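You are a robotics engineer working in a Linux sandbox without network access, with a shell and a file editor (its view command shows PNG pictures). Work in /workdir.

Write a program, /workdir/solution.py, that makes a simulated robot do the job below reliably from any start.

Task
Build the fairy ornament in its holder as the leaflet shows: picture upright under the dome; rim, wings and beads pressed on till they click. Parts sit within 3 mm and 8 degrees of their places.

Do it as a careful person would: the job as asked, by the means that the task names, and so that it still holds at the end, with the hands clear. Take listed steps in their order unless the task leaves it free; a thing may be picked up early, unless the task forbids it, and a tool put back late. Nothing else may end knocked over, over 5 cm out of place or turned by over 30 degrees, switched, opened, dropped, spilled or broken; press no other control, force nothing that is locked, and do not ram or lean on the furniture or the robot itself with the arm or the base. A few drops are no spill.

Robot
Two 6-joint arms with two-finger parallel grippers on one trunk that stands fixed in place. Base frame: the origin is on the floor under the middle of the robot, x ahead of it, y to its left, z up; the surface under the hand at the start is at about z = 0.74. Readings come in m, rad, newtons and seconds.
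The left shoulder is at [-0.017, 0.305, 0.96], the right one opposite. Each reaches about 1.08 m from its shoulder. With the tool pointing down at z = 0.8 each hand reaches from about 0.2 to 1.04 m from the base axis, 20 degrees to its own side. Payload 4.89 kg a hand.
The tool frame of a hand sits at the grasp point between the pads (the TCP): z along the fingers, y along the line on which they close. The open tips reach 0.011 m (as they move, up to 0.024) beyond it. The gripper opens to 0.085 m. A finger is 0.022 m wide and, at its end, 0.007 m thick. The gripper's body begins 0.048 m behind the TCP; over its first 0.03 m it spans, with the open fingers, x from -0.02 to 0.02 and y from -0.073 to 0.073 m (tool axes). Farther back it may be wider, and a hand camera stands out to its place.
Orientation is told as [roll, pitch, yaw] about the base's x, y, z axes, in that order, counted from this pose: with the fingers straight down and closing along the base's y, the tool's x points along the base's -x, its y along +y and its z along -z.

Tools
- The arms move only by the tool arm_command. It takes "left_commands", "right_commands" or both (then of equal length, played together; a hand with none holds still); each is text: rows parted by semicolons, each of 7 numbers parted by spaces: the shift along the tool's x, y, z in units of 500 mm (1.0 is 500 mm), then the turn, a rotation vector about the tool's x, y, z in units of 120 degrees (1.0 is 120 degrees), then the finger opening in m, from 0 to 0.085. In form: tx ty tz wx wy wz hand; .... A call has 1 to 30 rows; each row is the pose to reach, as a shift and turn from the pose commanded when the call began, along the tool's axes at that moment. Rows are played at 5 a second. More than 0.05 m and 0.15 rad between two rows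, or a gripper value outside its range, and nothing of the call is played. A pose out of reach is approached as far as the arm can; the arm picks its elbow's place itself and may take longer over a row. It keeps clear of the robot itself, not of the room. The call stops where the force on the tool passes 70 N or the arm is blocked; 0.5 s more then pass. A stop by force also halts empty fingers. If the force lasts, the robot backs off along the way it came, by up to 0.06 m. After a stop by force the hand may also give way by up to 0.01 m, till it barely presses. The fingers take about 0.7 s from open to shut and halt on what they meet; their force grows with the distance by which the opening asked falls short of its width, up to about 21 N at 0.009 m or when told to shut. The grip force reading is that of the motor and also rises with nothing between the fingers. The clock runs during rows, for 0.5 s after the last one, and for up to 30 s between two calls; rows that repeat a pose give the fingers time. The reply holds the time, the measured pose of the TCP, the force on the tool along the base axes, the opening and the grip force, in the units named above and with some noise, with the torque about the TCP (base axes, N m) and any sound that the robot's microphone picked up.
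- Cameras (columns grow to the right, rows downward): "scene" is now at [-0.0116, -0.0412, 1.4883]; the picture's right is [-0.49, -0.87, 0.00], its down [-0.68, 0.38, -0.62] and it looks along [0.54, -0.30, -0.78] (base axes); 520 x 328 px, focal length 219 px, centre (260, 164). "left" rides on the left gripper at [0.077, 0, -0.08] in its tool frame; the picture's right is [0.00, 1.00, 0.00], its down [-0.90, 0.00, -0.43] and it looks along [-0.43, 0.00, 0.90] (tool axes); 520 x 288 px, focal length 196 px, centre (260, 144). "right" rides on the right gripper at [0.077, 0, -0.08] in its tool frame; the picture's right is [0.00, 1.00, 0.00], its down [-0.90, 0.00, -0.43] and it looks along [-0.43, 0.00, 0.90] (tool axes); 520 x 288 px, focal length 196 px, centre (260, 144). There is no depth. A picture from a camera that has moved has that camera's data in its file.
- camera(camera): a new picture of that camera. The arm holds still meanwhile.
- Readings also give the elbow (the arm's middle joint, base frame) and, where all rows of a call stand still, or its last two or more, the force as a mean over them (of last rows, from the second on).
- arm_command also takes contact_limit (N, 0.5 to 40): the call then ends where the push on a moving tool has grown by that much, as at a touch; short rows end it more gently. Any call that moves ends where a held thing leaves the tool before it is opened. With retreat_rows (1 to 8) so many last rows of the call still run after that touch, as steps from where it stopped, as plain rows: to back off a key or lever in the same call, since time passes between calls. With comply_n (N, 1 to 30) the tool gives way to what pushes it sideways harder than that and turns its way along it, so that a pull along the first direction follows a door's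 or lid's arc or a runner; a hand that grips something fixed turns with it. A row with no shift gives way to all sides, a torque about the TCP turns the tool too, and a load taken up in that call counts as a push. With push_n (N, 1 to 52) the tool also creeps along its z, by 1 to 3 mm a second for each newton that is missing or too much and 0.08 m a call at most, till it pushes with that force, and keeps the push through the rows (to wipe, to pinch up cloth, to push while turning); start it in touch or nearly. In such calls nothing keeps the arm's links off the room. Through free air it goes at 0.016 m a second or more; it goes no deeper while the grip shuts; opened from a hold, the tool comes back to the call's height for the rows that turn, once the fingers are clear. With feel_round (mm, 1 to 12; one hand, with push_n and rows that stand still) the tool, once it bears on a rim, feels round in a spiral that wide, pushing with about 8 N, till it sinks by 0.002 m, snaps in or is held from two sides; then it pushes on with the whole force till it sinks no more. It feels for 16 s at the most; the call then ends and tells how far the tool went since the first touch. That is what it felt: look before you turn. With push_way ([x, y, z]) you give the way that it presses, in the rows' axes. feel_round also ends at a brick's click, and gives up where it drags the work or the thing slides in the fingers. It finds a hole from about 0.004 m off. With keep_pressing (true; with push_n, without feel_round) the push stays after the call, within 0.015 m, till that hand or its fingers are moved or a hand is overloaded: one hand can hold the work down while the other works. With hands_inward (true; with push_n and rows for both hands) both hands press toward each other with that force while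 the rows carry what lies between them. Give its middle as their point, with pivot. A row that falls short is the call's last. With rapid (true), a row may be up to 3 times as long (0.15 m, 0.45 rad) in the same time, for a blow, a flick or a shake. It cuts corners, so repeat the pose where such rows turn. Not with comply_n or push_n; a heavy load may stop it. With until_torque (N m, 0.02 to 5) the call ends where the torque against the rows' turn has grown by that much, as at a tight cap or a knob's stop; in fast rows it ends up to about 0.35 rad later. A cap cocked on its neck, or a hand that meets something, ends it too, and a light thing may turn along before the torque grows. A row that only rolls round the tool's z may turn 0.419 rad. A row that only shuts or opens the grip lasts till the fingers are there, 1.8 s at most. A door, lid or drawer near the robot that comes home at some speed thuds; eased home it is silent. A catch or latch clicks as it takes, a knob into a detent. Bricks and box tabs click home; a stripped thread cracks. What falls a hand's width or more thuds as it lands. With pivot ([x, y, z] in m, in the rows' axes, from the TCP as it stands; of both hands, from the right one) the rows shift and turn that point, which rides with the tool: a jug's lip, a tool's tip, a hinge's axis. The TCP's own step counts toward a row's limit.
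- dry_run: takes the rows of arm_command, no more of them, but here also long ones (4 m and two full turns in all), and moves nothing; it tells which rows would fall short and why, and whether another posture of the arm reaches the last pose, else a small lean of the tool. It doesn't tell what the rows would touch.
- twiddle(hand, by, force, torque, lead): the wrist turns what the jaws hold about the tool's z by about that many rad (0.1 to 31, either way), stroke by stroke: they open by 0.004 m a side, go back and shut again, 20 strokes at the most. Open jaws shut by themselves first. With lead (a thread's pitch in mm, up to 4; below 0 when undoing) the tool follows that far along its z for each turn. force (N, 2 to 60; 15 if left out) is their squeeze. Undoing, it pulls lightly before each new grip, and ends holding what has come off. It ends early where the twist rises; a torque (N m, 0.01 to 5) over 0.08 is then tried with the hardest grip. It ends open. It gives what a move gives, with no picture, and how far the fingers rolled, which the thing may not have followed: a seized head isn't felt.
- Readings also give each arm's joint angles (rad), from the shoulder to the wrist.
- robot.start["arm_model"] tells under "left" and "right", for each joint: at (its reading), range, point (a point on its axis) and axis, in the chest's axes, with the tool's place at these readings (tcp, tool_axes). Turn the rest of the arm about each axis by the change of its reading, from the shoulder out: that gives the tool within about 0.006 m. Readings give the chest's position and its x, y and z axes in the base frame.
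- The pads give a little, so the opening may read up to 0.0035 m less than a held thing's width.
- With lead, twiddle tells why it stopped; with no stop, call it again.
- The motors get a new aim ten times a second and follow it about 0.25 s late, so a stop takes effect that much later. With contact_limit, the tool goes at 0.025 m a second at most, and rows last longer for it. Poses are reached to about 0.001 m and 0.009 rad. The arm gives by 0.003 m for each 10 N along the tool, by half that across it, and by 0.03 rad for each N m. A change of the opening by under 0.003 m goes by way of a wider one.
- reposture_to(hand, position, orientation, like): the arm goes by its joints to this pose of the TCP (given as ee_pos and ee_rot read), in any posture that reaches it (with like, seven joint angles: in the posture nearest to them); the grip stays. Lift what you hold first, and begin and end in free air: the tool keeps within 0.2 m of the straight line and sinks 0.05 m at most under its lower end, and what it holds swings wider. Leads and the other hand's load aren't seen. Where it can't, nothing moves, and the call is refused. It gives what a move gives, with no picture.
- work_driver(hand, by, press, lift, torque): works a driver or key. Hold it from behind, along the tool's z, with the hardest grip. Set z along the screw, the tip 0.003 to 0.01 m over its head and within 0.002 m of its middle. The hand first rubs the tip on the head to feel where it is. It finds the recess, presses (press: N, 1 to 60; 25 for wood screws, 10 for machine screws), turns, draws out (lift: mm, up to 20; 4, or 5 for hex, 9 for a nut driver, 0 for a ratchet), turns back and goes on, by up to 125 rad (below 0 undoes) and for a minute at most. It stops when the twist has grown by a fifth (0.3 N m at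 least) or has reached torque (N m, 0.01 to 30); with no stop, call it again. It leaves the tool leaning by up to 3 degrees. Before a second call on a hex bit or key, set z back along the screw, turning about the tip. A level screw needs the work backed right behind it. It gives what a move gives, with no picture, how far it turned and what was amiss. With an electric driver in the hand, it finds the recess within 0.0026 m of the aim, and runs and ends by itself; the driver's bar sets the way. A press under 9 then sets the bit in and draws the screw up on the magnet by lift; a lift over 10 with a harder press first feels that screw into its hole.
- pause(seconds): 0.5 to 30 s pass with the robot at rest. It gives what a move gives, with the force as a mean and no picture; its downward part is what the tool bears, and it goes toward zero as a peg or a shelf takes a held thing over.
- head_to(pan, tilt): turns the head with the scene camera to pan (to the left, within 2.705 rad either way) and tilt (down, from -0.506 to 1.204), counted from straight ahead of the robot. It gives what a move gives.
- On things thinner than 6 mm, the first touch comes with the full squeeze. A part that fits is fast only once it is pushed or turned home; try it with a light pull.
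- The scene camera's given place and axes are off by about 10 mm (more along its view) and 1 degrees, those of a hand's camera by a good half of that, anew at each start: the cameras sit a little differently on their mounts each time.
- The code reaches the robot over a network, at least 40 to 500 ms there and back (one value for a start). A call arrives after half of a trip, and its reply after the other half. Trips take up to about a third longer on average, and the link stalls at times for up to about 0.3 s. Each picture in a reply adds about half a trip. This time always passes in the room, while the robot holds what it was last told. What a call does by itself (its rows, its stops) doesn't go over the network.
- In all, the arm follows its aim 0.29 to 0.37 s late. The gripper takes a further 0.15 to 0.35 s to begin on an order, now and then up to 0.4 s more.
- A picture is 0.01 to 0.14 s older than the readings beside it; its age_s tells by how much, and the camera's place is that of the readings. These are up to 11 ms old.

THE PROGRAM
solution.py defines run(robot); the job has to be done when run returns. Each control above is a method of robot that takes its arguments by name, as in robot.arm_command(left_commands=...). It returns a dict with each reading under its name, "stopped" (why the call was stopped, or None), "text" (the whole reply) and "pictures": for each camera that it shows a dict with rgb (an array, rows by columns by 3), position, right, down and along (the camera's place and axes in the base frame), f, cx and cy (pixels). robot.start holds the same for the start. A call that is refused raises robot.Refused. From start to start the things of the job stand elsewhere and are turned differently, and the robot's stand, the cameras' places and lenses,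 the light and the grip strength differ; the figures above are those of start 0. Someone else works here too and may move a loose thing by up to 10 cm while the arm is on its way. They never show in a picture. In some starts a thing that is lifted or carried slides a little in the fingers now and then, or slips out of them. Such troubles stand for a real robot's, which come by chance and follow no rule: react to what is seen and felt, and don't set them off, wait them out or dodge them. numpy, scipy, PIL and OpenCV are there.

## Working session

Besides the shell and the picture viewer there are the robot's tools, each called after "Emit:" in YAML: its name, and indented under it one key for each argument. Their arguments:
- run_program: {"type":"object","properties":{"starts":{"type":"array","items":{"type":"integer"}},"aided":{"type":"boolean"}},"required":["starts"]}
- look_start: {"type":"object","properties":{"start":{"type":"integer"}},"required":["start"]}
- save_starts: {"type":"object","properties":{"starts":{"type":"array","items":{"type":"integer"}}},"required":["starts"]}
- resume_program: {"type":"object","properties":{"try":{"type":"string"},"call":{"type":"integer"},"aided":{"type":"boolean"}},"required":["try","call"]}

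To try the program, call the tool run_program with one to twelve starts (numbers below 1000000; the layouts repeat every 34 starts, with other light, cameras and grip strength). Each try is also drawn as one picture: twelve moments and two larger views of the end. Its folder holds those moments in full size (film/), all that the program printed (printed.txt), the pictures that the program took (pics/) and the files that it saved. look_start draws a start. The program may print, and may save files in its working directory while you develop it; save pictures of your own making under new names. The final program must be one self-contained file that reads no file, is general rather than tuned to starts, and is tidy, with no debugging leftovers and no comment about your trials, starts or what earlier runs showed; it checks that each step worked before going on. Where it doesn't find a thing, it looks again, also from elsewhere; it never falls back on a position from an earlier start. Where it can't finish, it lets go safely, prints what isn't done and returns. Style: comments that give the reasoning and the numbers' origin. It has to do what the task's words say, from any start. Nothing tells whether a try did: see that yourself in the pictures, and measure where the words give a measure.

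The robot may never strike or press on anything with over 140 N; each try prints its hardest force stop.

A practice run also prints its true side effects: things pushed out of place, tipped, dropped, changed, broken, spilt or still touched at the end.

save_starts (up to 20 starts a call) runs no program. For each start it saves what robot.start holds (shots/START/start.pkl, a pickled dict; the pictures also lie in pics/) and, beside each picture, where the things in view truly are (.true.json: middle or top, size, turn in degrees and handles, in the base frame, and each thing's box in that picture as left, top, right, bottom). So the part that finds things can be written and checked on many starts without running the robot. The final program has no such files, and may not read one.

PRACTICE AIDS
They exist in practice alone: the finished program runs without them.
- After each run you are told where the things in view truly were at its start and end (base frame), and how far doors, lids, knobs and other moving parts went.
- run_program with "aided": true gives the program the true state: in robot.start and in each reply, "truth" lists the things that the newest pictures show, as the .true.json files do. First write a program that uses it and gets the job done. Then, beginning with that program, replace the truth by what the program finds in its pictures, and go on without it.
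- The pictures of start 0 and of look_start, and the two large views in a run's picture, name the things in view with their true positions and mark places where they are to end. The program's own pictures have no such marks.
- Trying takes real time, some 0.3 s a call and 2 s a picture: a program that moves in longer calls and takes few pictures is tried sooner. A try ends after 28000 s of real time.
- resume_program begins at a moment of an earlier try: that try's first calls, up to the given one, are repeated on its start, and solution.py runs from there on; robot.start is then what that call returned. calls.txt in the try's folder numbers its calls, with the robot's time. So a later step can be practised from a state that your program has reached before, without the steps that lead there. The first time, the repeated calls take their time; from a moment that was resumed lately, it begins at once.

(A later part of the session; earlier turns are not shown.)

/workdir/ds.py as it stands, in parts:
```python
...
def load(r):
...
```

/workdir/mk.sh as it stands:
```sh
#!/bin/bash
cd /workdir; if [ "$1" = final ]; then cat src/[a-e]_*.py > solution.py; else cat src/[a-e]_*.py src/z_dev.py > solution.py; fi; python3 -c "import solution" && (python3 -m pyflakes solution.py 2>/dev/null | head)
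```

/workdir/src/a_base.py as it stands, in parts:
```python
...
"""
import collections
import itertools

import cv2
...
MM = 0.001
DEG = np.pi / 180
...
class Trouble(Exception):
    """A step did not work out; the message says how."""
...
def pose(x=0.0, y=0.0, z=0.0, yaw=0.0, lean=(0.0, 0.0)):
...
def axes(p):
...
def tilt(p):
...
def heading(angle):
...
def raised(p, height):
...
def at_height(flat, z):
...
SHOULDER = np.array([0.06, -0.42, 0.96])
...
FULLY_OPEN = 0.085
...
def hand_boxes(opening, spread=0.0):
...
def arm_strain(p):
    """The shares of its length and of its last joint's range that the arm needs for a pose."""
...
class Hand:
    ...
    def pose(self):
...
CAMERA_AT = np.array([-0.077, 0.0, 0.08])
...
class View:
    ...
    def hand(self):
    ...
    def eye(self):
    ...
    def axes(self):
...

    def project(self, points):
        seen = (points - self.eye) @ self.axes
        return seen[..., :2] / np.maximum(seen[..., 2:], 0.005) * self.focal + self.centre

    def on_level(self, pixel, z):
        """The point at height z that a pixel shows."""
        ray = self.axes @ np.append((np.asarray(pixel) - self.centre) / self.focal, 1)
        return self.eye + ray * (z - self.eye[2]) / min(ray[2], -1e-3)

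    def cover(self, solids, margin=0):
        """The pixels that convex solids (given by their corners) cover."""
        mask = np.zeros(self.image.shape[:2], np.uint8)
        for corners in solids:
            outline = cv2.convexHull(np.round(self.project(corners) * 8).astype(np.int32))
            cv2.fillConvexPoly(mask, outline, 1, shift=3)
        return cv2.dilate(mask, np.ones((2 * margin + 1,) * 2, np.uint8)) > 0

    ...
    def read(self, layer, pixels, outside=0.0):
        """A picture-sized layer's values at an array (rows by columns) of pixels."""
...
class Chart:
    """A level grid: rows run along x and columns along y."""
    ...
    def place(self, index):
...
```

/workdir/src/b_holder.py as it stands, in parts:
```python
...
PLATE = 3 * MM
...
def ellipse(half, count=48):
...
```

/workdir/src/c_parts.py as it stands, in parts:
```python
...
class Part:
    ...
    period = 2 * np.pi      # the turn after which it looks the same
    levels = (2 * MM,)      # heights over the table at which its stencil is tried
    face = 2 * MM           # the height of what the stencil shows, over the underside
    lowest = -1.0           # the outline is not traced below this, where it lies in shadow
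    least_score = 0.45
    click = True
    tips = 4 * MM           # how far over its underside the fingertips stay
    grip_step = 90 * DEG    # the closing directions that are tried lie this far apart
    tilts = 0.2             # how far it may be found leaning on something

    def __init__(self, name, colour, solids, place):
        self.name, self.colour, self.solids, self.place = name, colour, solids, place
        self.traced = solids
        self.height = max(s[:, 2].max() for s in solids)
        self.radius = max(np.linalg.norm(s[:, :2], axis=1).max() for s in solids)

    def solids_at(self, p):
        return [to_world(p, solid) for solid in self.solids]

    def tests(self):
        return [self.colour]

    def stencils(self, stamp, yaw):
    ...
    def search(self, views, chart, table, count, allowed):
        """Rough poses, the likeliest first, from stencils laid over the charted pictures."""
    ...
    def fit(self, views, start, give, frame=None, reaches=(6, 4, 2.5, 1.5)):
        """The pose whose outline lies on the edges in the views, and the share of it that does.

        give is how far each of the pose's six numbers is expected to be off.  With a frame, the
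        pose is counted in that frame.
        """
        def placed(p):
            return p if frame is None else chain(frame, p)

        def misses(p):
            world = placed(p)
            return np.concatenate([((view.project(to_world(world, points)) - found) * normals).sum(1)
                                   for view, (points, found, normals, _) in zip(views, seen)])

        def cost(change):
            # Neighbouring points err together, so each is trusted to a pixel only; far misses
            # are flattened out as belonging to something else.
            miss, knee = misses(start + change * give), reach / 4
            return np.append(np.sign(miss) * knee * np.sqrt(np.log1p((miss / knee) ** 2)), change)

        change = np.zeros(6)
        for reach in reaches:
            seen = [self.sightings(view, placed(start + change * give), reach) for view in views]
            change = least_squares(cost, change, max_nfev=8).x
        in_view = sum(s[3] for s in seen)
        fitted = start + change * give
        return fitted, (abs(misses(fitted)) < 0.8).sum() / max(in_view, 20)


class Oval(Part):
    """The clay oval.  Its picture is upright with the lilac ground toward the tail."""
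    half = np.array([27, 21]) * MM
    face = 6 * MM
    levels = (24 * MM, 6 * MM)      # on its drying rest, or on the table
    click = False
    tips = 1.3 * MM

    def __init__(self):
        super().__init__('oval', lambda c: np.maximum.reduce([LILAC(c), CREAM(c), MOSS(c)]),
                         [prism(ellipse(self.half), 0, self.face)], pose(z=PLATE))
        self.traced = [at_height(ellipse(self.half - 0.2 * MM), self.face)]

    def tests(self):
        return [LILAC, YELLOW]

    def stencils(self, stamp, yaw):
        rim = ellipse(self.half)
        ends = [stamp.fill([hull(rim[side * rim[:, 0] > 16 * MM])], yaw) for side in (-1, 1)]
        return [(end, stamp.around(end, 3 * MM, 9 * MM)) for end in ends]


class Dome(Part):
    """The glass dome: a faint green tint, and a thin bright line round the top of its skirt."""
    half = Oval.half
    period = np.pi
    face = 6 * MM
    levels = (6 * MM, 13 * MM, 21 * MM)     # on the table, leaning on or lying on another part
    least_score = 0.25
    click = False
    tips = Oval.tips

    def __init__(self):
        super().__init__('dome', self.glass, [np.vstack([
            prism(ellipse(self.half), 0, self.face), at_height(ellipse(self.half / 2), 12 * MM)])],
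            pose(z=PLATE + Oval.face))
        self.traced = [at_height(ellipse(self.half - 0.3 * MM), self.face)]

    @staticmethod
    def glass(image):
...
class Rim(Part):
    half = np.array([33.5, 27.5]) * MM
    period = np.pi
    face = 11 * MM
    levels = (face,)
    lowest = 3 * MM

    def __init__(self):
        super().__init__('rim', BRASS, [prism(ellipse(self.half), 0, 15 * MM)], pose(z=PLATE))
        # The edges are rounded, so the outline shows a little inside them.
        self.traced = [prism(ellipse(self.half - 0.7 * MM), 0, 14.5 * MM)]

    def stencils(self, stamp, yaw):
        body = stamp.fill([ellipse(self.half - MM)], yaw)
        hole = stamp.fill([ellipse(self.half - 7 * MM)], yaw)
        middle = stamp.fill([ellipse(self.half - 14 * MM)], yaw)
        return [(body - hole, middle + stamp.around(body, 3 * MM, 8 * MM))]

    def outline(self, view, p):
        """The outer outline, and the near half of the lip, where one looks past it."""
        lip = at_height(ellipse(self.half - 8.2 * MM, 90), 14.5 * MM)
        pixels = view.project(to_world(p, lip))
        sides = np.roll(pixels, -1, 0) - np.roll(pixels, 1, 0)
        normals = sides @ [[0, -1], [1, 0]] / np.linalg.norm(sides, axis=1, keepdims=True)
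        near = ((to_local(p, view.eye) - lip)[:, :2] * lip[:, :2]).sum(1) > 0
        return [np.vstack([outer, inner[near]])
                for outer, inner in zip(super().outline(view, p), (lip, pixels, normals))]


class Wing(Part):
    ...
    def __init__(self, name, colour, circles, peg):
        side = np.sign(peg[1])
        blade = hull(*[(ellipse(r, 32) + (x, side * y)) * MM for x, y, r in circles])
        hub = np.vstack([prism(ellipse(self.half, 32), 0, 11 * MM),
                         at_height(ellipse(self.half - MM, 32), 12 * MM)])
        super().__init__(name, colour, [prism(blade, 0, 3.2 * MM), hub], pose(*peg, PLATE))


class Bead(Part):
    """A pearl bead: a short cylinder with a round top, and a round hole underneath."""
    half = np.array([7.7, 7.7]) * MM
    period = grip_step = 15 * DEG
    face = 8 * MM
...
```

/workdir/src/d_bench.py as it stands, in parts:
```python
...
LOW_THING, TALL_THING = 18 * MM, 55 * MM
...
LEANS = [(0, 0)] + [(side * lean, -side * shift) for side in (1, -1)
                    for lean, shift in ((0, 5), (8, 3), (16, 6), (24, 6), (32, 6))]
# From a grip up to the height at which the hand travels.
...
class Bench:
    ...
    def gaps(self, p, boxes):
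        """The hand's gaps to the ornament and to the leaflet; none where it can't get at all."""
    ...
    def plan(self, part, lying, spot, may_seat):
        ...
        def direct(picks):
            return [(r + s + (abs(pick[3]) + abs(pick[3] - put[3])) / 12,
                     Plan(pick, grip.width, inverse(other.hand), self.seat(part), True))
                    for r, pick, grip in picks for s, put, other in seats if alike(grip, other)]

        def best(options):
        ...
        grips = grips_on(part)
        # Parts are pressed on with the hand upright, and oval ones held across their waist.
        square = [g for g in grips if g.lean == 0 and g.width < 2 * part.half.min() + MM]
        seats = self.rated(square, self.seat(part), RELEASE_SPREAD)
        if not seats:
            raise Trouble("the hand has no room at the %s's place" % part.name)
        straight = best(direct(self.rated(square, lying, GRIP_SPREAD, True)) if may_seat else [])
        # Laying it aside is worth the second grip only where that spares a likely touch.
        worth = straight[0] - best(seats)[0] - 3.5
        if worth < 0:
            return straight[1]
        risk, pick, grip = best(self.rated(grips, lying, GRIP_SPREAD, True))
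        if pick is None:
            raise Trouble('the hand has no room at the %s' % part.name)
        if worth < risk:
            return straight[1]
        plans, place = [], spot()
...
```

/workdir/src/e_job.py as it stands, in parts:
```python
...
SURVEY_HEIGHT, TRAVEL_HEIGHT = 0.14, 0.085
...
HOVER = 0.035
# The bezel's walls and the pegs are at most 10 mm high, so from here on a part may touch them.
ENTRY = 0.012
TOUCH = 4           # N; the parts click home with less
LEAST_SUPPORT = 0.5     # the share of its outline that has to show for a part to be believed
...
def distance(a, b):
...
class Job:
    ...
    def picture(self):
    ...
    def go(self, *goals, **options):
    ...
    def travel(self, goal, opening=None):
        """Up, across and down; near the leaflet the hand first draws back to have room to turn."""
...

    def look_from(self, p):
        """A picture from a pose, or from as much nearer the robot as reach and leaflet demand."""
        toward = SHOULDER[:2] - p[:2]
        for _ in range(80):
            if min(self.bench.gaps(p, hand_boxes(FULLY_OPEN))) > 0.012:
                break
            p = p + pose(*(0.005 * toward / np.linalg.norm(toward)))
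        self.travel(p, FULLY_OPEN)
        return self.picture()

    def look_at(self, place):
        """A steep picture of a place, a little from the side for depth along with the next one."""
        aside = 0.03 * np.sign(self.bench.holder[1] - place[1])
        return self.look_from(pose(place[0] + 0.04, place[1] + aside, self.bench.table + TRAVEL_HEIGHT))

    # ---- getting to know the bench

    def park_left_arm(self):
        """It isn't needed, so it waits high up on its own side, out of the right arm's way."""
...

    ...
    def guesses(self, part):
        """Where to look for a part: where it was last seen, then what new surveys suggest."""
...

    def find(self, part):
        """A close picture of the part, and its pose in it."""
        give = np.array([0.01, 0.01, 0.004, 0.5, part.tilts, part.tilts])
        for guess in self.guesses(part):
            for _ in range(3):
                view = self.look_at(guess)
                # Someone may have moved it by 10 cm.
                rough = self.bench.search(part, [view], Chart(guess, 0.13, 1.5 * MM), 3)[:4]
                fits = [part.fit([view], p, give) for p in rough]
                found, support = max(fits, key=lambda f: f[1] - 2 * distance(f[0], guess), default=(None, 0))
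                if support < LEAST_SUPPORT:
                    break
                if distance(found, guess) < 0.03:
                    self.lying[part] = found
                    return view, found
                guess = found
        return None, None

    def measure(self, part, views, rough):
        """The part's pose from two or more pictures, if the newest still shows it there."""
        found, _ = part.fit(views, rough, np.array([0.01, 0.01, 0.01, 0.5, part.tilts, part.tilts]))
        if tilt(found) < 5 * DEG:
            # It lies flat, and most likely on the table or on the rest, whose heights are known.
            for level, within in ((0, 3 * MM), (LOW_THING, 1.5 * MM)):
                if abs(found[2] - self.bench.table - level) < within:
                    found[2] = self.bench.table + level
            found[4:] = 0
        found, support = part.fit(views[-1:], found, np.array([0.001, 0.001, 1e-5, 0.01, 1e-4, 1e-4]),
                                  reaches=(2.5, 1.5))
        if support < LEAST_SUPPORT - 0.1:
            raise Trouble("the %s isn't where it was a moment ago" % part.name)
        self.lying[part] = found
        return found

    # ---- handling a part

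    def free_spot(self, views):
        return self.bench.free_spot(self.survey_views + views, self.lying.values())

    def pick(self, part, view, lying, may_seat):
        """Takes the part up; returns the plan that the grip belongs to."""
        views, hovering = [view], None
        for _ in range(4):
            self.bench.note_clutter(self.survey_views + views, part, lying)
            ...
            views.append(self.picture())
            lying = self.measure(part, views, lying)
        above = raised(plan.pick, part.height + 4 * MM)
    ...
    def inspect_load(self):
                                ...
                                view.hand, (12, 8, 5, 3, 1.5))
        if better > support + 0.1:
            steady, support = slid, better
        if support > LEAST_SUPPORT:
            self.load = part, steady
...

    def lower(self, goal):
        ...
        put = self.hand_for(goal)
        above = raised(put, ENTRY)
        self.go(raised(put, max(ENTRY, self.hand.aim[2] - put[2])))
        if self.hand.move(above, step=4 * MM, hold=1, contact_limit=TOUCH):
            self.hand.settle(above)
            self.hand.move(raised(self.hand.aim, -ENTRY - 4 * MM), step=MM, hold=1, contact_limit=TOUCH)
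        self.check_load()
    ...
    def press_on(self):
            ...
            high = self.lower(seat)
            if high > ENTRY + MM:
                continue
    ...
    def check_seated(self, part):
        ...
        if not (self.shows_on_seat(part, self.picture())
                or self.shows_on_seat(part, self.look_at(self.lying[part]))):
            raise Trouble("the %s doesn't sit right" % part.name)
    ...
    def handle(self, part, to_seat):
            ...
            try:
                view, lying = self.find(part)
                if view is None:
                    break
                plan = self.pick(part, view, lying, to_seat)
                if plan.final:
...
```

```bash
cd /workdir && python3 - <<'E'
def sub(f,*pairs):
    s=open(f).read()
    for a,b in zip(pairs[::2],pairs[1::2]):
        assert s.count(a)==1,(f,a,s.count(a)); s=s.replace(a,b)
    open(f,'w').write(s)
def between(f,a,b,new):
    s=open(f).read(); i=s.index(a); j=s.index(b,i); open(f,'w').write(s[:i]+new+s[j:])
open('ed.py','w').write('''def sub(f,*pairs):
    s=open(f).read()
    for a,b in zip(pairs[::2],pairs[1::2]):
        assert s.count(a)==1,(f,a,s.count(a)); s=s.replace(a,b)
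    open(f,'w').write(s)
def between(f,a,b,new):
    s=open(f).read(); i=s.index(a); j=s.index(b,i); open(f,'w').write(s[:i]+new+s[j:])
A,B,C,D,E,Z=['src/%s.py'%n for n in('a_base','b_holder','c_parts','d_bench','e_job','z_dev')]
''')
from ed import *
sub(A,'import collections\n','import collections\nimport copy\n',
'''    def project(self, points):''','''    def moved(self, hand):
        """The same camera and fingers with the hand at another pose, to plan a picture with."""
        other = copy.copy(self)
        other.place, other.turn = hand[:3] + self.camera.bias, axes(hand)
        return other

    def project(self, points):''')
between(A,'    def on_level','    def cover','')
sub(C,'''        return fitted, (abs(misses(fitted)) < 0.8).sum() / max(in_view, 20)''',
'''        # A short stretch of outline proves little, unless the part is known to be in the fingers.
        return fitted, (abs(misses(fitted)) < 0.8).sum() / max(in_view, 20 if frame is None else 10)''',
'''    tilts = 0.2             # how far it may be found leaning on something
''','''    tilts = 0.2             # how far it may be found leaning on something
    entry = 7 * MM          # the height over its seat at which it meets its peg or the bezel
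''',
'''    click = False
    tips = 1.3 * MM
''','''    click = False
    tips = 1.3 * MM
    entry = 10 * MM
''',
'''    tips = Oval.tips
''','''    tips = 1 * MM
    entry = Oval.entry - Oval.face
''',
'''    lowest = 3 * MM

''','''    lowest = 3 * MM
    entry = Oval.entry

''',
'''    def tests(self):
        return [self.colour]
''','''    def hidden_by(self, angle):
        """How much a grip at this angle hides it from the hand's camera, from 0 to 1."""
        return 0

    def tests(self):
        return [self.colour]
''',
'''pose(*peg, PLATE))

''','''pose(*peg, PLATE))
        self.way = np.arctan2(*blade.mean(0)[::-1])

    def hidden_by(self, angle):
        return (1 + np.cos(self.way - angle)) / 2

''')
sub(D,"((0, 5), (8, 3), (16, 6), (24, 6), (32, 6))","((0, 5), (8, 4), (16, 7), (24, 8), (32, 8))",
'''            return [(r + s + (abs(pick[3]) + abs(pick[3] - put[3])) / 12,
''','''            return [(r + s + 1.5 * part.hidden_by(other.angle) + (abs(pick[3]) + abs(pick[3] - put[3])) / 12,
''',"best(seats)[0] - 3.5","best(seats)[0] - 4")
between(E,'    def look_from','    # ---- getting to know','''    def drawn_in(self, p):
        """A pose for the open hand, as much nearer the robot as reach and leaflet demand."""
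        toward = SHOULDER[:2] - p[:2]
        for _ in range(80):
            if min(self.bench.gaps(p, hand_boxes(FULLY_OPEN))) > 0.012:
                break
            p = p + pose(*(0.005 * toward / np.linalg.norm(toward)))
        return p

    def look_from(self, p):
        self.travel(self.drawn_in(p), FULLY_OPEN)
        return self.picture()

    def look_at(self, part, place, earlier=()):
        """A picture of a part: steep, clear of the fingers, and well apart from earlier ones."""
        points = np.vstack(part.solids_at(place) + [at_height(place[:2] + ellipse(0.03), place[2])])
        bearing = np.arctan2(*(place[:2] - SHOULDER[:2])[::-1])
        options = []
        for yaw, lean in itertools.product(np.arange(-150, 151, 30) * DEG, (0, 20 * DEG)):
            # The camera looks ahead, so it stands 37 mm short of the place.
            p = pose(0, 0, self.bench.table + TRAVEL_HEIGHT + 0.05 * lean, yaw, lean * heading(bearing - np.pi / 2))
            p[:2] = place[:2] - 0.037 * heading(yaw) - (axes(p) @ CAMERA_AT)[:2]
            p = self.drawn_in(p)
            sight = self.survey_views[0].moved(p)
            hidden = 1 - sight.read(sight.clear, sight.project(points)[None]).mean()
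            slant = distance(sight.eye, place) / (sight.eye[2] - place[2])
            alike = sum(max(0, 1 - distance(sight.eye, view.eye) / 0.07) for view in earlier)
            options.append((8 * hidden + 3 * slant + 3 * alike + 2 * lean + abs(yaw) / 8
                            + 9 * (arm_strain(p)[1] > 0.95), p))
        return self.look_from(min(options, key=lambda option: option[0])[1])

''')
between(E,'    def find(self','    # ---- handling a part','''    def find(self, part):
        """Close pictures of the part and its pose in them; no pictures if it is nowhere."""
        give = np.array([0.01, 0.01, 0.004, 0.5, part.tilts, part.tilts])
        for guess in self.guesses(part):
            for _ in range(3):
                view = self.look_at(part, guess)
                # Someone may have moved it by 10 cm.
                rough = self.bench.search(part, [view], Chart(guess, 0.13, 1.5 * MM), 3)[:4]
                fits = sorted((part.fit([view], p, give) for p in rough),
                              key=lambda fit: 2 * distance(fit[0], guess) - fit[1])
                fits = [found for found, support in fits if support > LEAST_SUPPORT]
                if not fits:
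                    break
                guess, near = fits[0], distance(fits[0], guess) < 0.03
                if not near:
                    continue
                self.lying[part] = guess
                if not isinstance(part, Dome):
                    return [view], guess
                # One picture of the dome's ring can't tell a lean or a height from a turn.
                views = [view, self.look_at(part, guess, [view])]
                return views, self.measure(part, views, [p for p in fits if distance(p, guess) < 0.03])
        return [], None

    def measure(self, part, views, starts):
        """The part's pose from two or more pictures, if the newest still shows it there."""
        give = np.array([0.01, 0.01, 0.01, 0.5, part.tilts, part.tilts])
        found, support = max((part.fit(views, p, give) for p in starts), key=lambda fit: fit[1])
        # Most likely it lies flat on the table or on the rest, whose heights are known.
        for level, within in ((0, 4 * MM), (LOW_THING, 1.5 * MM)):
            if tilt(found) < 6 * DEG and abs(found[2] - self.bench.table - level) < within:
                found, _ = part.fit(views, pose(*found[:2], self.bench.table + level, found[3]),
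                                    np.array([0.003, 0.003, 1e-5, 0.1, 1e-4, 1e-4]), reaches=(2.5, 1.5))
        # A small shift since the earlier pictures shows in the newest alone.
        newest, support = part.fit(views[-1:], found, np.array([0.002, 0.002, 1e-5, 0.02, 1e-4, 1e-4]),
                                   reaches=(4, 2.5, 1.5))
        if support < LEAST_SUPPORT - 0.1 or distance(newest, found) > 2.5 * MM:
            raise Trouble("the %s isn't where it was a moment ago" % part.name)
        self.lying[part] = found
        return found

''')
sub(E,'''    def pick(self, part, view, lying, may_seat):''','''    def pick(self, part, views, lying, may_seat):''',
"        views, hovering = [view], None\n","        hovering = None\n",
"lying = self.measure(part, views, lying)","lying = self.measure(part, views, [lying])",
'''                view, lying = self.find(part)
                if view is None:
                    break
                plan = self.pick(part, view, lying, to_seat)''','''                views, lying = self.find(part)
                if not views:
                    break
                plan = self.pick(part, views, lying, to_seat)''',
"self.look_at(self.lying[part])","self.look_at(part, self.lying[part])",
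'''# The bezel's walls and the pegs are at most 10 mm high, so from here on a part may touch them.
ENTRY = 0.012
''','',
'''        above = raised(put, ENTRY)
        self.go(raised(put, max(ENTRY, self.hand.aim[2] - put[2])))
''','''        room = self.load[0].entry + 2 * MM
        above = raised(put, room)
        self.go(raised(put, max(room, self.hand.aim[2] - put[2])))
''',"-ENTRY - 4 * MM","-room - 4 * MM","if high > ENTRY + MM:","if high > part.entry + 3 * MM:",
'''        if better > support + 0.1:
            steady, support = slid, better
''','''        if better > support + 0.1 and (np.linalg.norm((slid - held)[:3]) > 1.5 * MM or tilt(slid - held) > 4 * DEG):
            steady, support = slid, better
        elif distance(steady, held) < 1.5 * MM:
            # Then it has not moved at all, and both measurements are as good as each other.
            steady = (steady + held) / 2
''')
E
./mk.sh
```

```text
(no output)
```

Emit:
run_program:
  starts: [55,65,99,40,48,51,62,73]

```text
start 55: the program ran to its end; ended at 635 s after 313 calls; force stops 0; side effects: none; picture: runs/012_start55/film.png
truly, at the start (base frame, m): dusted clay oval middle [0.763, -0.176, 0.761], turned -87.0 degrees; glass dome middle [0.984, -0.215, 0.746], turned -121.0 degrees; brass rim middle [0.708, -0.282, 0.747], turned 49.0 degrees; purple wing middle [0.986, -0.351, 0.746], turned -139.0 degrees; pink wing middle [0.876, -0.138, 0.746], turned 81.0 degrees; green wing middle [0.795, -0.408, 0.746], turned 179.0 degrees; yellow wing middle [0.641, -0.574, 0.746], turned -6.0 degrees; pearl bead middle [0.919, -0.435, 0.747], turned -95.0 degrees; pearl bead middle [0.837, -0.635, 0.747], turned 143.0 degrees; pearl bead middle [0.816, -0.59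, 0.747], turned -49.0 degrees; picket fence middle [0.8, 0.045, 0.757], turned -85.0 degrees; window wall middle [0.802, 0.145, 0.771], turned -93.0 degrees; drying rest middle [0.769, -0.139, 0.749], turned -99.0 degrees; picket fence middle [0.86, 0.045, 0.757], turned -94.0 degrees; plain wall middle [0.802, 0.24, 0.771], turned -86.0 degrees; window wall middle [0.872, 0.145, 0.771], turned -84.0 degrees
truly, at the end (base frame, m): dusted clay oval middle [0.859, -0.32, 0.764], turned -90.0 degrees; glass dome middle [0.859, -0.319, 0.773], turned -90.0 degrees; brass rim middle [0.86, -0.32, 0.768], turned 90.0 degrees; purple wing middle [0.893, -0.386, 0.767], turned -92.0 degrees; pink wing middle [0.892, -0.253, 0.767], turned -85.0 degrees; green wing middle [0.826, -0.375, 0.767], turned -89.0 degrees; yellow wing middle [0.826, -0.264, 0.767], turned -90.0 degrees; pearl bead middle [0.813, -0.32, 0.768], turned -92.0 degrees; pearl bead middle [0.791, -0.32, 0.768], turned 88.0 degrees; pearl bead middle [0.907, -0.32, 0.768], turned -54.0 degrees; ornament back middle [0.858, -0.32, 0.764], turned -90.0 degrees; drying rest middle [0.769, -0.139, 0.749], turned -99.0 degrees; leaflet middle [1.146, -0.25, 0.873], turned -89.0 degrees; picket fence middle [0.8, 0.045, 0.757], turned -85.0 degrees; picket fence middle [0.86, 0.045, 0.757], turned -94.0 degrees; signpost middle [0.934, 0.066, 0.765], turned -100.0 degrees
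#250 the fingers didn't close on the top bead
calls 313 t 634.8 cpu 84 left 0

start 65: the program ran to its end; ended at 679 s after 291 calls; force stops 0; side effects: none; picture: runs/012_start65/film.png
truly, at the start (base frame, m): dusted clay oval middle [0.624, -0.24, 0.761], turned -65.0 degrees; glass dome middle [0.952, -0.001, 0.761], turned 155.0 degrees; brass rim middle [0.926, 0.004, 0.747], turned -112.0 degrees; purple wing middle [0.888, -0.583, 0.746], turned -7.0 degrees; pink wing middle [0.804, -0.035, 0.746], turned -101.0 degrees; green wing middle [0.728, -0.533, 0.746], turned 52.0 degrees; yellow wing middle [0.631, -0.351, 0.746], turned 127.0 degrees; pearl bead middle [0.668, -0.514, 0.747], turned 175.0 degrees; pearl bead middle [0.644, -0.64, 0.747], turned 34.0 degrees; pearl bead middle [0.916, -0.329, 0.747], turned 120.0 degrees; picket fence middle [0.7, 0.045, 0.757], turned -85.0 degrees; window wall middle [0.702, 0.145, 0.771], turned -93.0 degrees; picket fence middle [0.76, 0.045, 0.757], turned -94.0 degrees; window wall middle [0.772, 0.145, 0.771], turned -84.0 degrees; plain wall middle [0.702, 0.24, 0.771], turned -86.0 degrees; drying rest middle [0.616, -0.204, 0.749], turned -77.0 degrees
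truly, at the end (base frame, m): dusted clay oval middle [0.759, -0.32, 0.764], turned -90.0 degrees; glass dome middle [0.759, -0.32, 0.773], turned 90.0 degrees; brass rim middle [0.76, -0.32, 0.768], turned -90.0 degrees; purple wing middle [0.795, -0.386, 0.767], turned -88.0 degrees; pink wing middle [0.793, -0.254, 0.767], turned -89.0 degrees; green wing middle [0.725, -0.375, 0.767], turned -93.0 degrees; yellow wing middle [0.726, -0.265, 0.767], turned -90.0 degrees; pearl bead middle [0.691, -0.321, 0.768], turned 174.0 degrees; pearl bead middle [0.807, -0.32, 0.768], turned 35.0 degrees; pearl bead middle [0.713, -0.32, 0.768], turned 124.0 degrees; ornament back middle [0.758, -0.32, 0.764], turned -90.0 degrees; drying rest middle [0.616, -0.204, 0.749], turned -77.0 degrees; leaflet middle [1.062, -0.323, 0.873], turned -92.0 degrees; picket fence middle [0.7, 0.045, 0.757], turned -85.0 degrees; picket fence middle [0.76, 0.045, 0.757], turned -94.0 degrees; signpost middle [0.834, 0.066, 0.765], turned -100.0 degrees
#138 the pink wing slipped out of the fingers
#174 the purple wing slipped out of the fingers
calls 291 t 678.9 cpu 76 left 0

start 99: the program ran to its end; ended at 560 s after 301 calls; force stops 0; side effects: none; picture: runs/012_start99/film.png
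truly, at the start (base frame, m): dusted clay oval middle [0.624, -0.24, 0.761], turned -65.0 degrees; glass dome middle [0.952, -0.001, 0.761], turned 155.0 degrees; brass rim middle [0.926, 0.004, 0.747], turned -112.0 degrees; purple wing middle [0.888, -0.583, 0.746], turned -7.0 degrees; pink wing middle [0.804, -0.035, 0.746], turned -101.0 degrees; green wing middle [0.728, -0.533, 0.746], turned 52.0 degrees; yellow wing middle [0.631, -0.351, 0.746], turned 127.0 degrees; pearl bead middle [0.668, -0.514, 0.747], turned 175.0 degrees; pearl bead middle [0.644, -0.64, 0.747], turned 34.0 degrees; pearl bead middle [0.916, -0.329, 0.747], turned 120.0 degrees; picket fence middle [0.7, 0.045, 0.757], turned -85.0 degrees; window wall middle [0.702, 0.145, 0.771], turned -93.0 degrees; picket fence middle [0.76, 0.045, 0.757], turned -94.0 degrees; window wall middle [0.772, 0.145, 0.771], turned -84.0 degrees; ornament back middle [0.759, -0.32, 0.764], turned -90.0 degrees; plain wall middle [0.702, 0.24, 0.771], turned -86.0 degrees
truly, at the end (base frame, m): dusted clay oval middle [0.759, -0.32, 0.764], turned -91.0 degrees; glass dome middle [0.76, -0.319, 0.773], turned 89.0 degrees; brass rim middle [0.76, -0.32, 0.768], turned -90.0 degrees; purple wing middle [0.794, -0.386, 0.767], turned -90.0 degrees; pink wing middle [0.794, -0.254, 0.767], turned -89.0 degrees; green wing middle [0.725, -0.375, 0.767], turned -91.0 degrees; yellow wing middle [0.726, -0.264, 0.767], turned -91.0 degrees; pearl bead middle [0.691, -0.32, 0.768], turned 170.0 degrees; pearl bead middle [0.807, -0.32, 0.768], turned 35.0 degrees; pearl bead middle [0.713, -0.32, 0.768], turned 121.0 degrees; ornament back middle [0.758, -0.32, 0.764], turned -90.0 degrees; drying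 rest middle [0.616, -0.204, 0.749], turned -77.0 degrees; leaflet middle [1.062, -0.323, 0.873], turned -92.0 degrees; picket fence middle [0.7, 0.045, 0.757], turned -85.0 degrees; picket fence middle [0.76, 0.045, 0.757], turned -94.0 degrees; signpost middle [0.834, 0.066, 0.765], turned -100.0 degrees
calls 301 t 560.3 cpu 67 left 0

start 40: the program ran to its end; ended at 391 s after 178 calls; force stops 0; side effects: none; picture: runs/012_start40/film.png
truly, at the start (base frame, m): dusted clay oval middle [0.583, -0.156, 0.761], turned -96.0 degrees; glass dome middle [0.651, -0.1, 0.75], turned -10.0 degrees; brass rim middle [0.834, -0.079, 0.747], turned -130.0 degrees; purple wing middle [0.531, -0.46, 0.746], turned 146.0 degrees; pink wing middle [0.681, -0.493, 0.746], turned 104.0 degrees; green wing middle [0.562, -0.607, 0.746], turned -159.0 degrees; yellow wing middle [0.797, -0.467, 0.746], turned 120.0 degrees; pearl bead middle [0.817, -0.575, 0.747], turned 17.0 degrees; pearl bead middle [0.806, -0.328, 0.747], turned 6.0 degrees; pearl bead middle [0.516, -0.539, 0.747], turned 15.0 degrees; picket fence middle [0.6, 0.045, 0.757], turned -85.0 degrees; window wall middle [0.602, 0.145, 0.771], turned -93.0 degrees; picket fence middle [0.66, 0.045, 0.757], turned -94.0 degrees; drying rest middle [0.594, -0.121, 0.749], turned -108.0 degrees; ornament back middle [0.659, -0.32, 0.764], turned -90.0 degrees; window wall middle [0.672, 0.145, 0.771], turned -84.0 degrees
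truly, at the end (base frame, m): dusted clay oval middle [0.659, -0.32, 0.764], turned -90.0 degrees; glass dome middle [0.66, -0.32, 0.773], turned -90.0 degrees; brass rim middle [0.66, -0.32, 0.768], turned -91.0 degrees; purple wing middle [0.531, -0.46, 0.746], turned 146.0 degrees; pink wing middle [0.669, -0.47, 0.743], turned 65.0 degrees; green wing middle [0.562, -0.607, 0.746], turned -159.0 degrees; yellow wing middle [0.797, -0.467, 0.746], turned 120.0 degrees; pearl bead middle [0.817, -0.575, 0.747], turned 17.0 degrees; pearl bead middle [0.806, -0.328, 0.747], turned 6.0 degrees; pearl bead middle [0.516, -0.539, 0.747], turned 15.0 degrees; ornament back middle [0.658, -0.32, 0.764], turned -90.0 degrees; leaflet middle [0.962, -0.36, 0.873], turned -88.0 degrees; drying rest middle [0.594, -0.121, 0.749], turned -108.0 degrees; plain wall middle [0.602, 0.24, 0.771], turned -86.0 degrees
#110 the pink wing slipped out of the fingers
#121 the fingers didn't close on the pink wing
#130 the fingers didn't close on the pink wing
#140 the fingers didn't close on the pink wing
#149 the fingers didn't close on the pink wing
#158 the fingers didn't close on the pink wing
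#168 the fingers didn't close on the pink wing
#177 the fingers didn't close on the pink wing
#177 giving up on the pink wing
#178 not done: pink wing, purple wing, yellow wing, green wing, top bead, upper tail bead, lower tail bead
calls 178 t 390.4 cpu 59 left 7

start 48: the program ran to its end; ended at 526 s after 260 calls; force stops 0; side effects: none; picture: runs/012_start48/film.png
truly, at the start (base frame, m): dusted clay oval middle [0.82, -0.178, 0.761], turned -112.0 degrees; glass dome middle [0.946, -0.146, 0.746], turned -168.0 degrees; brass rim middle [0.626, -0.169, 0.747], turned -167.0 degrees; purple wing middle [0.807, -0.566, 0.746], turned 135.0 degrees; pink wing middle [0.638, -0.274, 0.746], turned 20.0 degrees; green wing middle [0.961, -0.338, 0.746], turned 108.0 degrees; yellow wing middle [0.695, -0.593, 0.746], turned 84.0 degrees; pearl bead middle [0.846, -0.474, 0.747], turned -171.0 degrees; pearl bead middle [0.791, -0.423, 0.747], turned 3.0 degrees; pearl bead middle [0.683, -0.384, 0.747], turned 66.0 degrees; picket fence middle [0.75, 0.045, 0.757], turned -85.0 degrees; window wall middle [0.752, 0.145, 0.771], turned -93.0 degrees; picket fence middle [0.81, 0.045, 0.757], turned -94.0 degrees; window wall middle [0.822, 0.145, 0.771], turned -84.0 degrees; plain wall middle [0.752, 0.24, 0.771], turned -86.0 degrees
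truly, at the end (base frame, m): dusted clay oval middle [0.809, -0.32, 0.764], turned -91.0 degrees; glass dome middle [0.81, -0.32, 0.773], turned -90.0 degrees; brass rim middle [0.81, -0.32, 0.768], turned -89.0 degrees; purple wing middle [0.843, -0.387, 0.767], turned -93.0 degrees; pink wing middle [0.843, -0.254, 0.767], turned -88.0 degrees; green wing middle [0.776, -0.376, 0.767], turned -89.0 degrees; yellow wing middle [0.776, -0.265, 0.767], turned -90.0 degrees; pearl bead middle [0.741, -0.32, 0.768], turned -170.0 degrees; pearl bead middle [0.857, -0.32, 0.768], turned 27.0 degrees; pearl bead middle [0.763, -0.32, 0.768], turned 64.0 degrees; ornament back middle [0.808, -0.32, 0.764], turned -90.0 degrees; drying rest middle [0.841, -0.148, 0.749], turned -124.0 degrees; leaflet middle [1.112, -0.3, 0.873], turned -90.0 degrees; picket fence middle [0.75, 0.045, 0.757], turned -85.0 degrees; picket fence middle [0.81, 0.045, 0.757], turned -94.0 degrees; signpost middle [0.884, 0.066, 0.765], turned -100.0 degrees
calls 260 t 526.2 cpu 61 left 0

start 51: the program ran to its end; ended at 533 s after 285 calls; force stops 0; side effects: none; picture: runs/012_start51/film.png
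truly, at the start (base frame, m): dusted clay oval middle [0.731, -0.211, 0.761], turned -63.0 degrees; glass dome middle [0.628, -0.435, 0.746], turned -45.0 degrees; brass rim middle [0.54, -0.32, 0.747], turned -22.0 degrees; purple wing middle [0.552, -0.501, 0.746], turned -95.0 degrees; pink wing middle [0.649, -0.334, 0.746], turned -94.0 degrees; green wing middle [0.597, -0.687, 0.746], turned 96.0 degrees; yellow wing middle [0.685, -0.565, 0.746], turned -106.0 degrees; pearl bead middle [0.832, -0.464, 0.747], turned -141.0 degrees; pearl bead middle [0.659, -0.488, 0.747], turned 76.0 degrees; pearl bead middle [0.863, -0.553, 0.747], turned -113.0 degrees; picket fence middle [0.7, -0.005, 0.757], turned -85.0 degrees; window wall middle [0.702, 0.095, 0.771], turned -93.0 degrees; picket fence middle [0.76, -0.005, 0.757], turned -94.0 degrees; window wall middle [0.772, 0.095, 0.771], turned -84.0 degrees; plain wall middle [0.702, 0.19, 0.771], turned -86.0 degrees; drying rest middle [0.722, -0.176, 0.749], turned -75.0 degrees
truly, at the end (base frame, m): dusted clay oval middle [0.76, -0.37, 0.764], turned -91.0 degrees; glass dome middle [0.76, -0.37, 0.773], turned -90.0 degrees; brass rim middle [0.76, -0.37, 0.768], turned -91.0 degrees; purple wing middle [0.792, -0.437, 0.767], turned -95.0 degrees; pink wing middle [0.794, -0.304, 0.767], turned -89.0 degrees; green wing middle [0.726, -0.425, 0.767], turned -89.0 degrees; yellow wing middle [0.726, -0.315, 0.767], turned -90.0 degrees; pearl bead middle [0.713, -0.37, 0.768], turned -141.0 degrees; pearl bead middle [0.807, -0.37, 0.768], turned 71.0 degrees; pearl bead middle [0.691, -0.37, 0.768], turned -108.0 degrees; ornament back middle [0.758, -0.37, 0.764], turned -90.0 degrees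; drying rest middle [0.722, -0.176, 0.749], turned -75.0 degrees; leaflet middle [1.027, -0.473, 0.873], turned -85.0 degrees; picket fence middle [0.7, -0.005, 0.757], turned -85.0 degrees; picket fence middle [0.76, -0.005, 0.757], turned -94.0 degrees; signpost middle [0.834, 0.016, 0.765], turned -100.0 degrees
#61 the dome isn't where it was a moment ago
calls 285 t 532.7 cpu 78 left 0

start 62: the program ran to its end; ended at 551 s after 298 calls; force stops 0; side effects: none; picture: runs/012_start62/film.png
truly, at the start (base frame, m): dusted clay oval middle [0.708, -0.173, 0.761], turned -72.0 degrees; glass dome middle [0.585, -0.119, 0.746], turned 16.0 degrees; brass rim middle [0.905, -0.07, 0.747], turned -86.0 degrees; purple wing middle [0.564, -0.309, 0.746], turned 22.0 degrees; pink wing middle [0.837, -0.293, 0.746], turned -107.0 degrees; green wing middle [0.474, -0.285, 0.746], turned -49.0 degrees; yellow wing middle [0.8, -0.467, 0.746], turned -167.0 degrees; pearl bead middle [0.636, -0.417, 0.747], turned -58.0 degrees; pearl bead middle [0.864, -0.489, 0.747], turned -168.0 degrees; pearl bead middle [0.586, -0.668, 0.747], turned 92.0 degrees; window wall middle [0.652, 0.145, 0.771], turned -93.0 degrees; picket fence middle [0.65, 0.045, 0.757], turned -85.0 degrees; picket fence middle [0.71, 0.045, 0.757], turned -94.0 degrees; window wall middle [0.722, 0.145, 0.771], turned -84.0 degrees; plain wall middle [0.652, 0.24, 0.771], turned -86.0 degrees; signpost middle [0.784, 0.066, 0.765], turned -100.0 degrees
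truly, at the end (base frame, m): dusted clay oval middle [0.709, -0.32, 0.764], turned -90.0 degrees; glass dome middle [0.709, -0.32, 0.773], turned 90.0 degrees; brass rim middle [0.71, -0.32, 0.768], turned -90.0 degrees; purple wing middle [0.745, -0.385, 0.767], turned -87.0 degrees; pink wing middle [0.744, -0.254, 0.767], turned -89.0 degrees; green wing middle [0.676, -0.376, 0.767], turned -89.0 degrees; yellow wing middle [0.676, -0.265, 0.767], turned -90.0 degrees; pearl bead middle [0.757, -0.32, 0.768], turned -55.0 degrees; pearl bead middle [0.641, -0.321, 0.768], turned -171.0 degrees; pearl bead middle [0.663, -0.321, 0.768], turned 78.0 degrees; ornament back middle [0.708, -0.32, 0.764], turned -90.0 degrees; drying rest middle [0.704, -0.136, 0.749], turned -84.0 degrees; leaflet middle [0.996, -0.411, 0.873], turned -93.0 degrees; picket fence middle [0.65, 0.045, 0.757], turned -85.0 degrees; picket fence middle [0.71, 0.045, 0.757], turned -94.0 degrees; signpost middle [0.784, 0.066, 0.765], turned -100.0 degrees
#213 the top bead slipped out of the fingers
calls 298 t 551.3 cpu 67 left 0

start 73: the program ran to its end; ended at 302 s after 126 calls; force stops 0; side effects: none; picture: runs/012_start73/film.png
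truly, at the start (base frame, m): dusted clay oval middle [0.634, -0.194, 0.761], turned -59.0 degrees; glass dome middle [0.811, -0.235, 0.746], turned -4.0 degrees; brass rim middle [0.927, -0.075, 0.747], turned 32.0 degrees; purple wing middle [0.783, -0.505, 0.746], turned 155.0 degrees; pink wing middle [0.833, -0.122, 0.746], turned 9.0 degrees; green wing middle [0.646, -0.498, 0.746], turned -145.0 degrees; yellow wing middle [0.757, -0.624, 0.746], turned 99.0 degrees; pearl bead middle [0.829, -0.617, 0.747], turned 55.0 degrees; pearl bead middle [0.565, -0.27, 0.747], turned -46.0 degrees; pearl bead middle [0.586, -0.655, 0.747], turned -14.0 degrees; picket fence middle [0.65, -0.005, 0.757], turned -85.0 degrees; window wall middle [0.652, 0.095, 0.771], turned -93.0 degrees; picket fence middle [0.71, -0.005, 0.757], turned -94.0 degrees; drying rest middle [0.622, -0.159, 0.749], turned -71.0 degrees; window wall middle [0.722, 0.095, 0.771], turned -84.0 degrees; signpost middle [0.784, 0.016, 0.765], turned -100.0 degrees
truly, at the end (base frame, m): dusted clay oval middle [0.709, -0.37, 0.764], turned -90.0 degrees; glass dome middle [0.71, -0.37, 0.773], turned -90.0 degrees; brass rim middle [0.927, -0.075, 0.747], turned 32.0 degrees; purple wing middle [0.783, -0.505, 0.746], turned 155.0 degrees; pink wing middle [0.833, -0.122, 0.746], turned 9.0 degrees; green wing middle [0.646, -0.498, 0.746], turned -145.0 degrees; yellow wing middle [0.757, -0.624, 0.746], turned 99.0 degrees; pearl bead middle [0.829, -0.617, 0.747], turned 55.0 degrees; pearl bead middle [0.565, -0.27, 0.747], turned -46.0 degrees; signpost middle [0.784, 0.016, 0.765], turned -100.0 degrees; toadstool cap middle [0.865, 0.075, 0.749], turned -90.0 degrees; toadstool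 stem middle [0.79, 0.095, 0.759], turned -90.0 degrees; picket fence middle [0.71, -0.005, 0.757], turned -94.0 degrees; toadstool cap middle [0.865, 0.145, 0.749], turned -90.0 degrees; window wall middle [0.722, 0.095, 0.771], turned -84.0 degrees; toadstool stem middle [0.79, 0.15, 0.759], turned -90.0 degrees
#83 the hand has no room at the rim
#89 the hand has no room at the rim
#95 the hand has no room at the rim
#101 the hand has no room at the rim
#107 the hand has no room at the rim
#113 the hand has no room at the rim
#119 the hand has no room at the rim
#125 the hand has no room at the rim
#125 giving up on the rim
#126 not done: rim, pink wing, purple wing, yellow wing, green wing, top bead, upper tail bead, lower tail bead
calls 126 t 301.9 cpu 48 left 8
```

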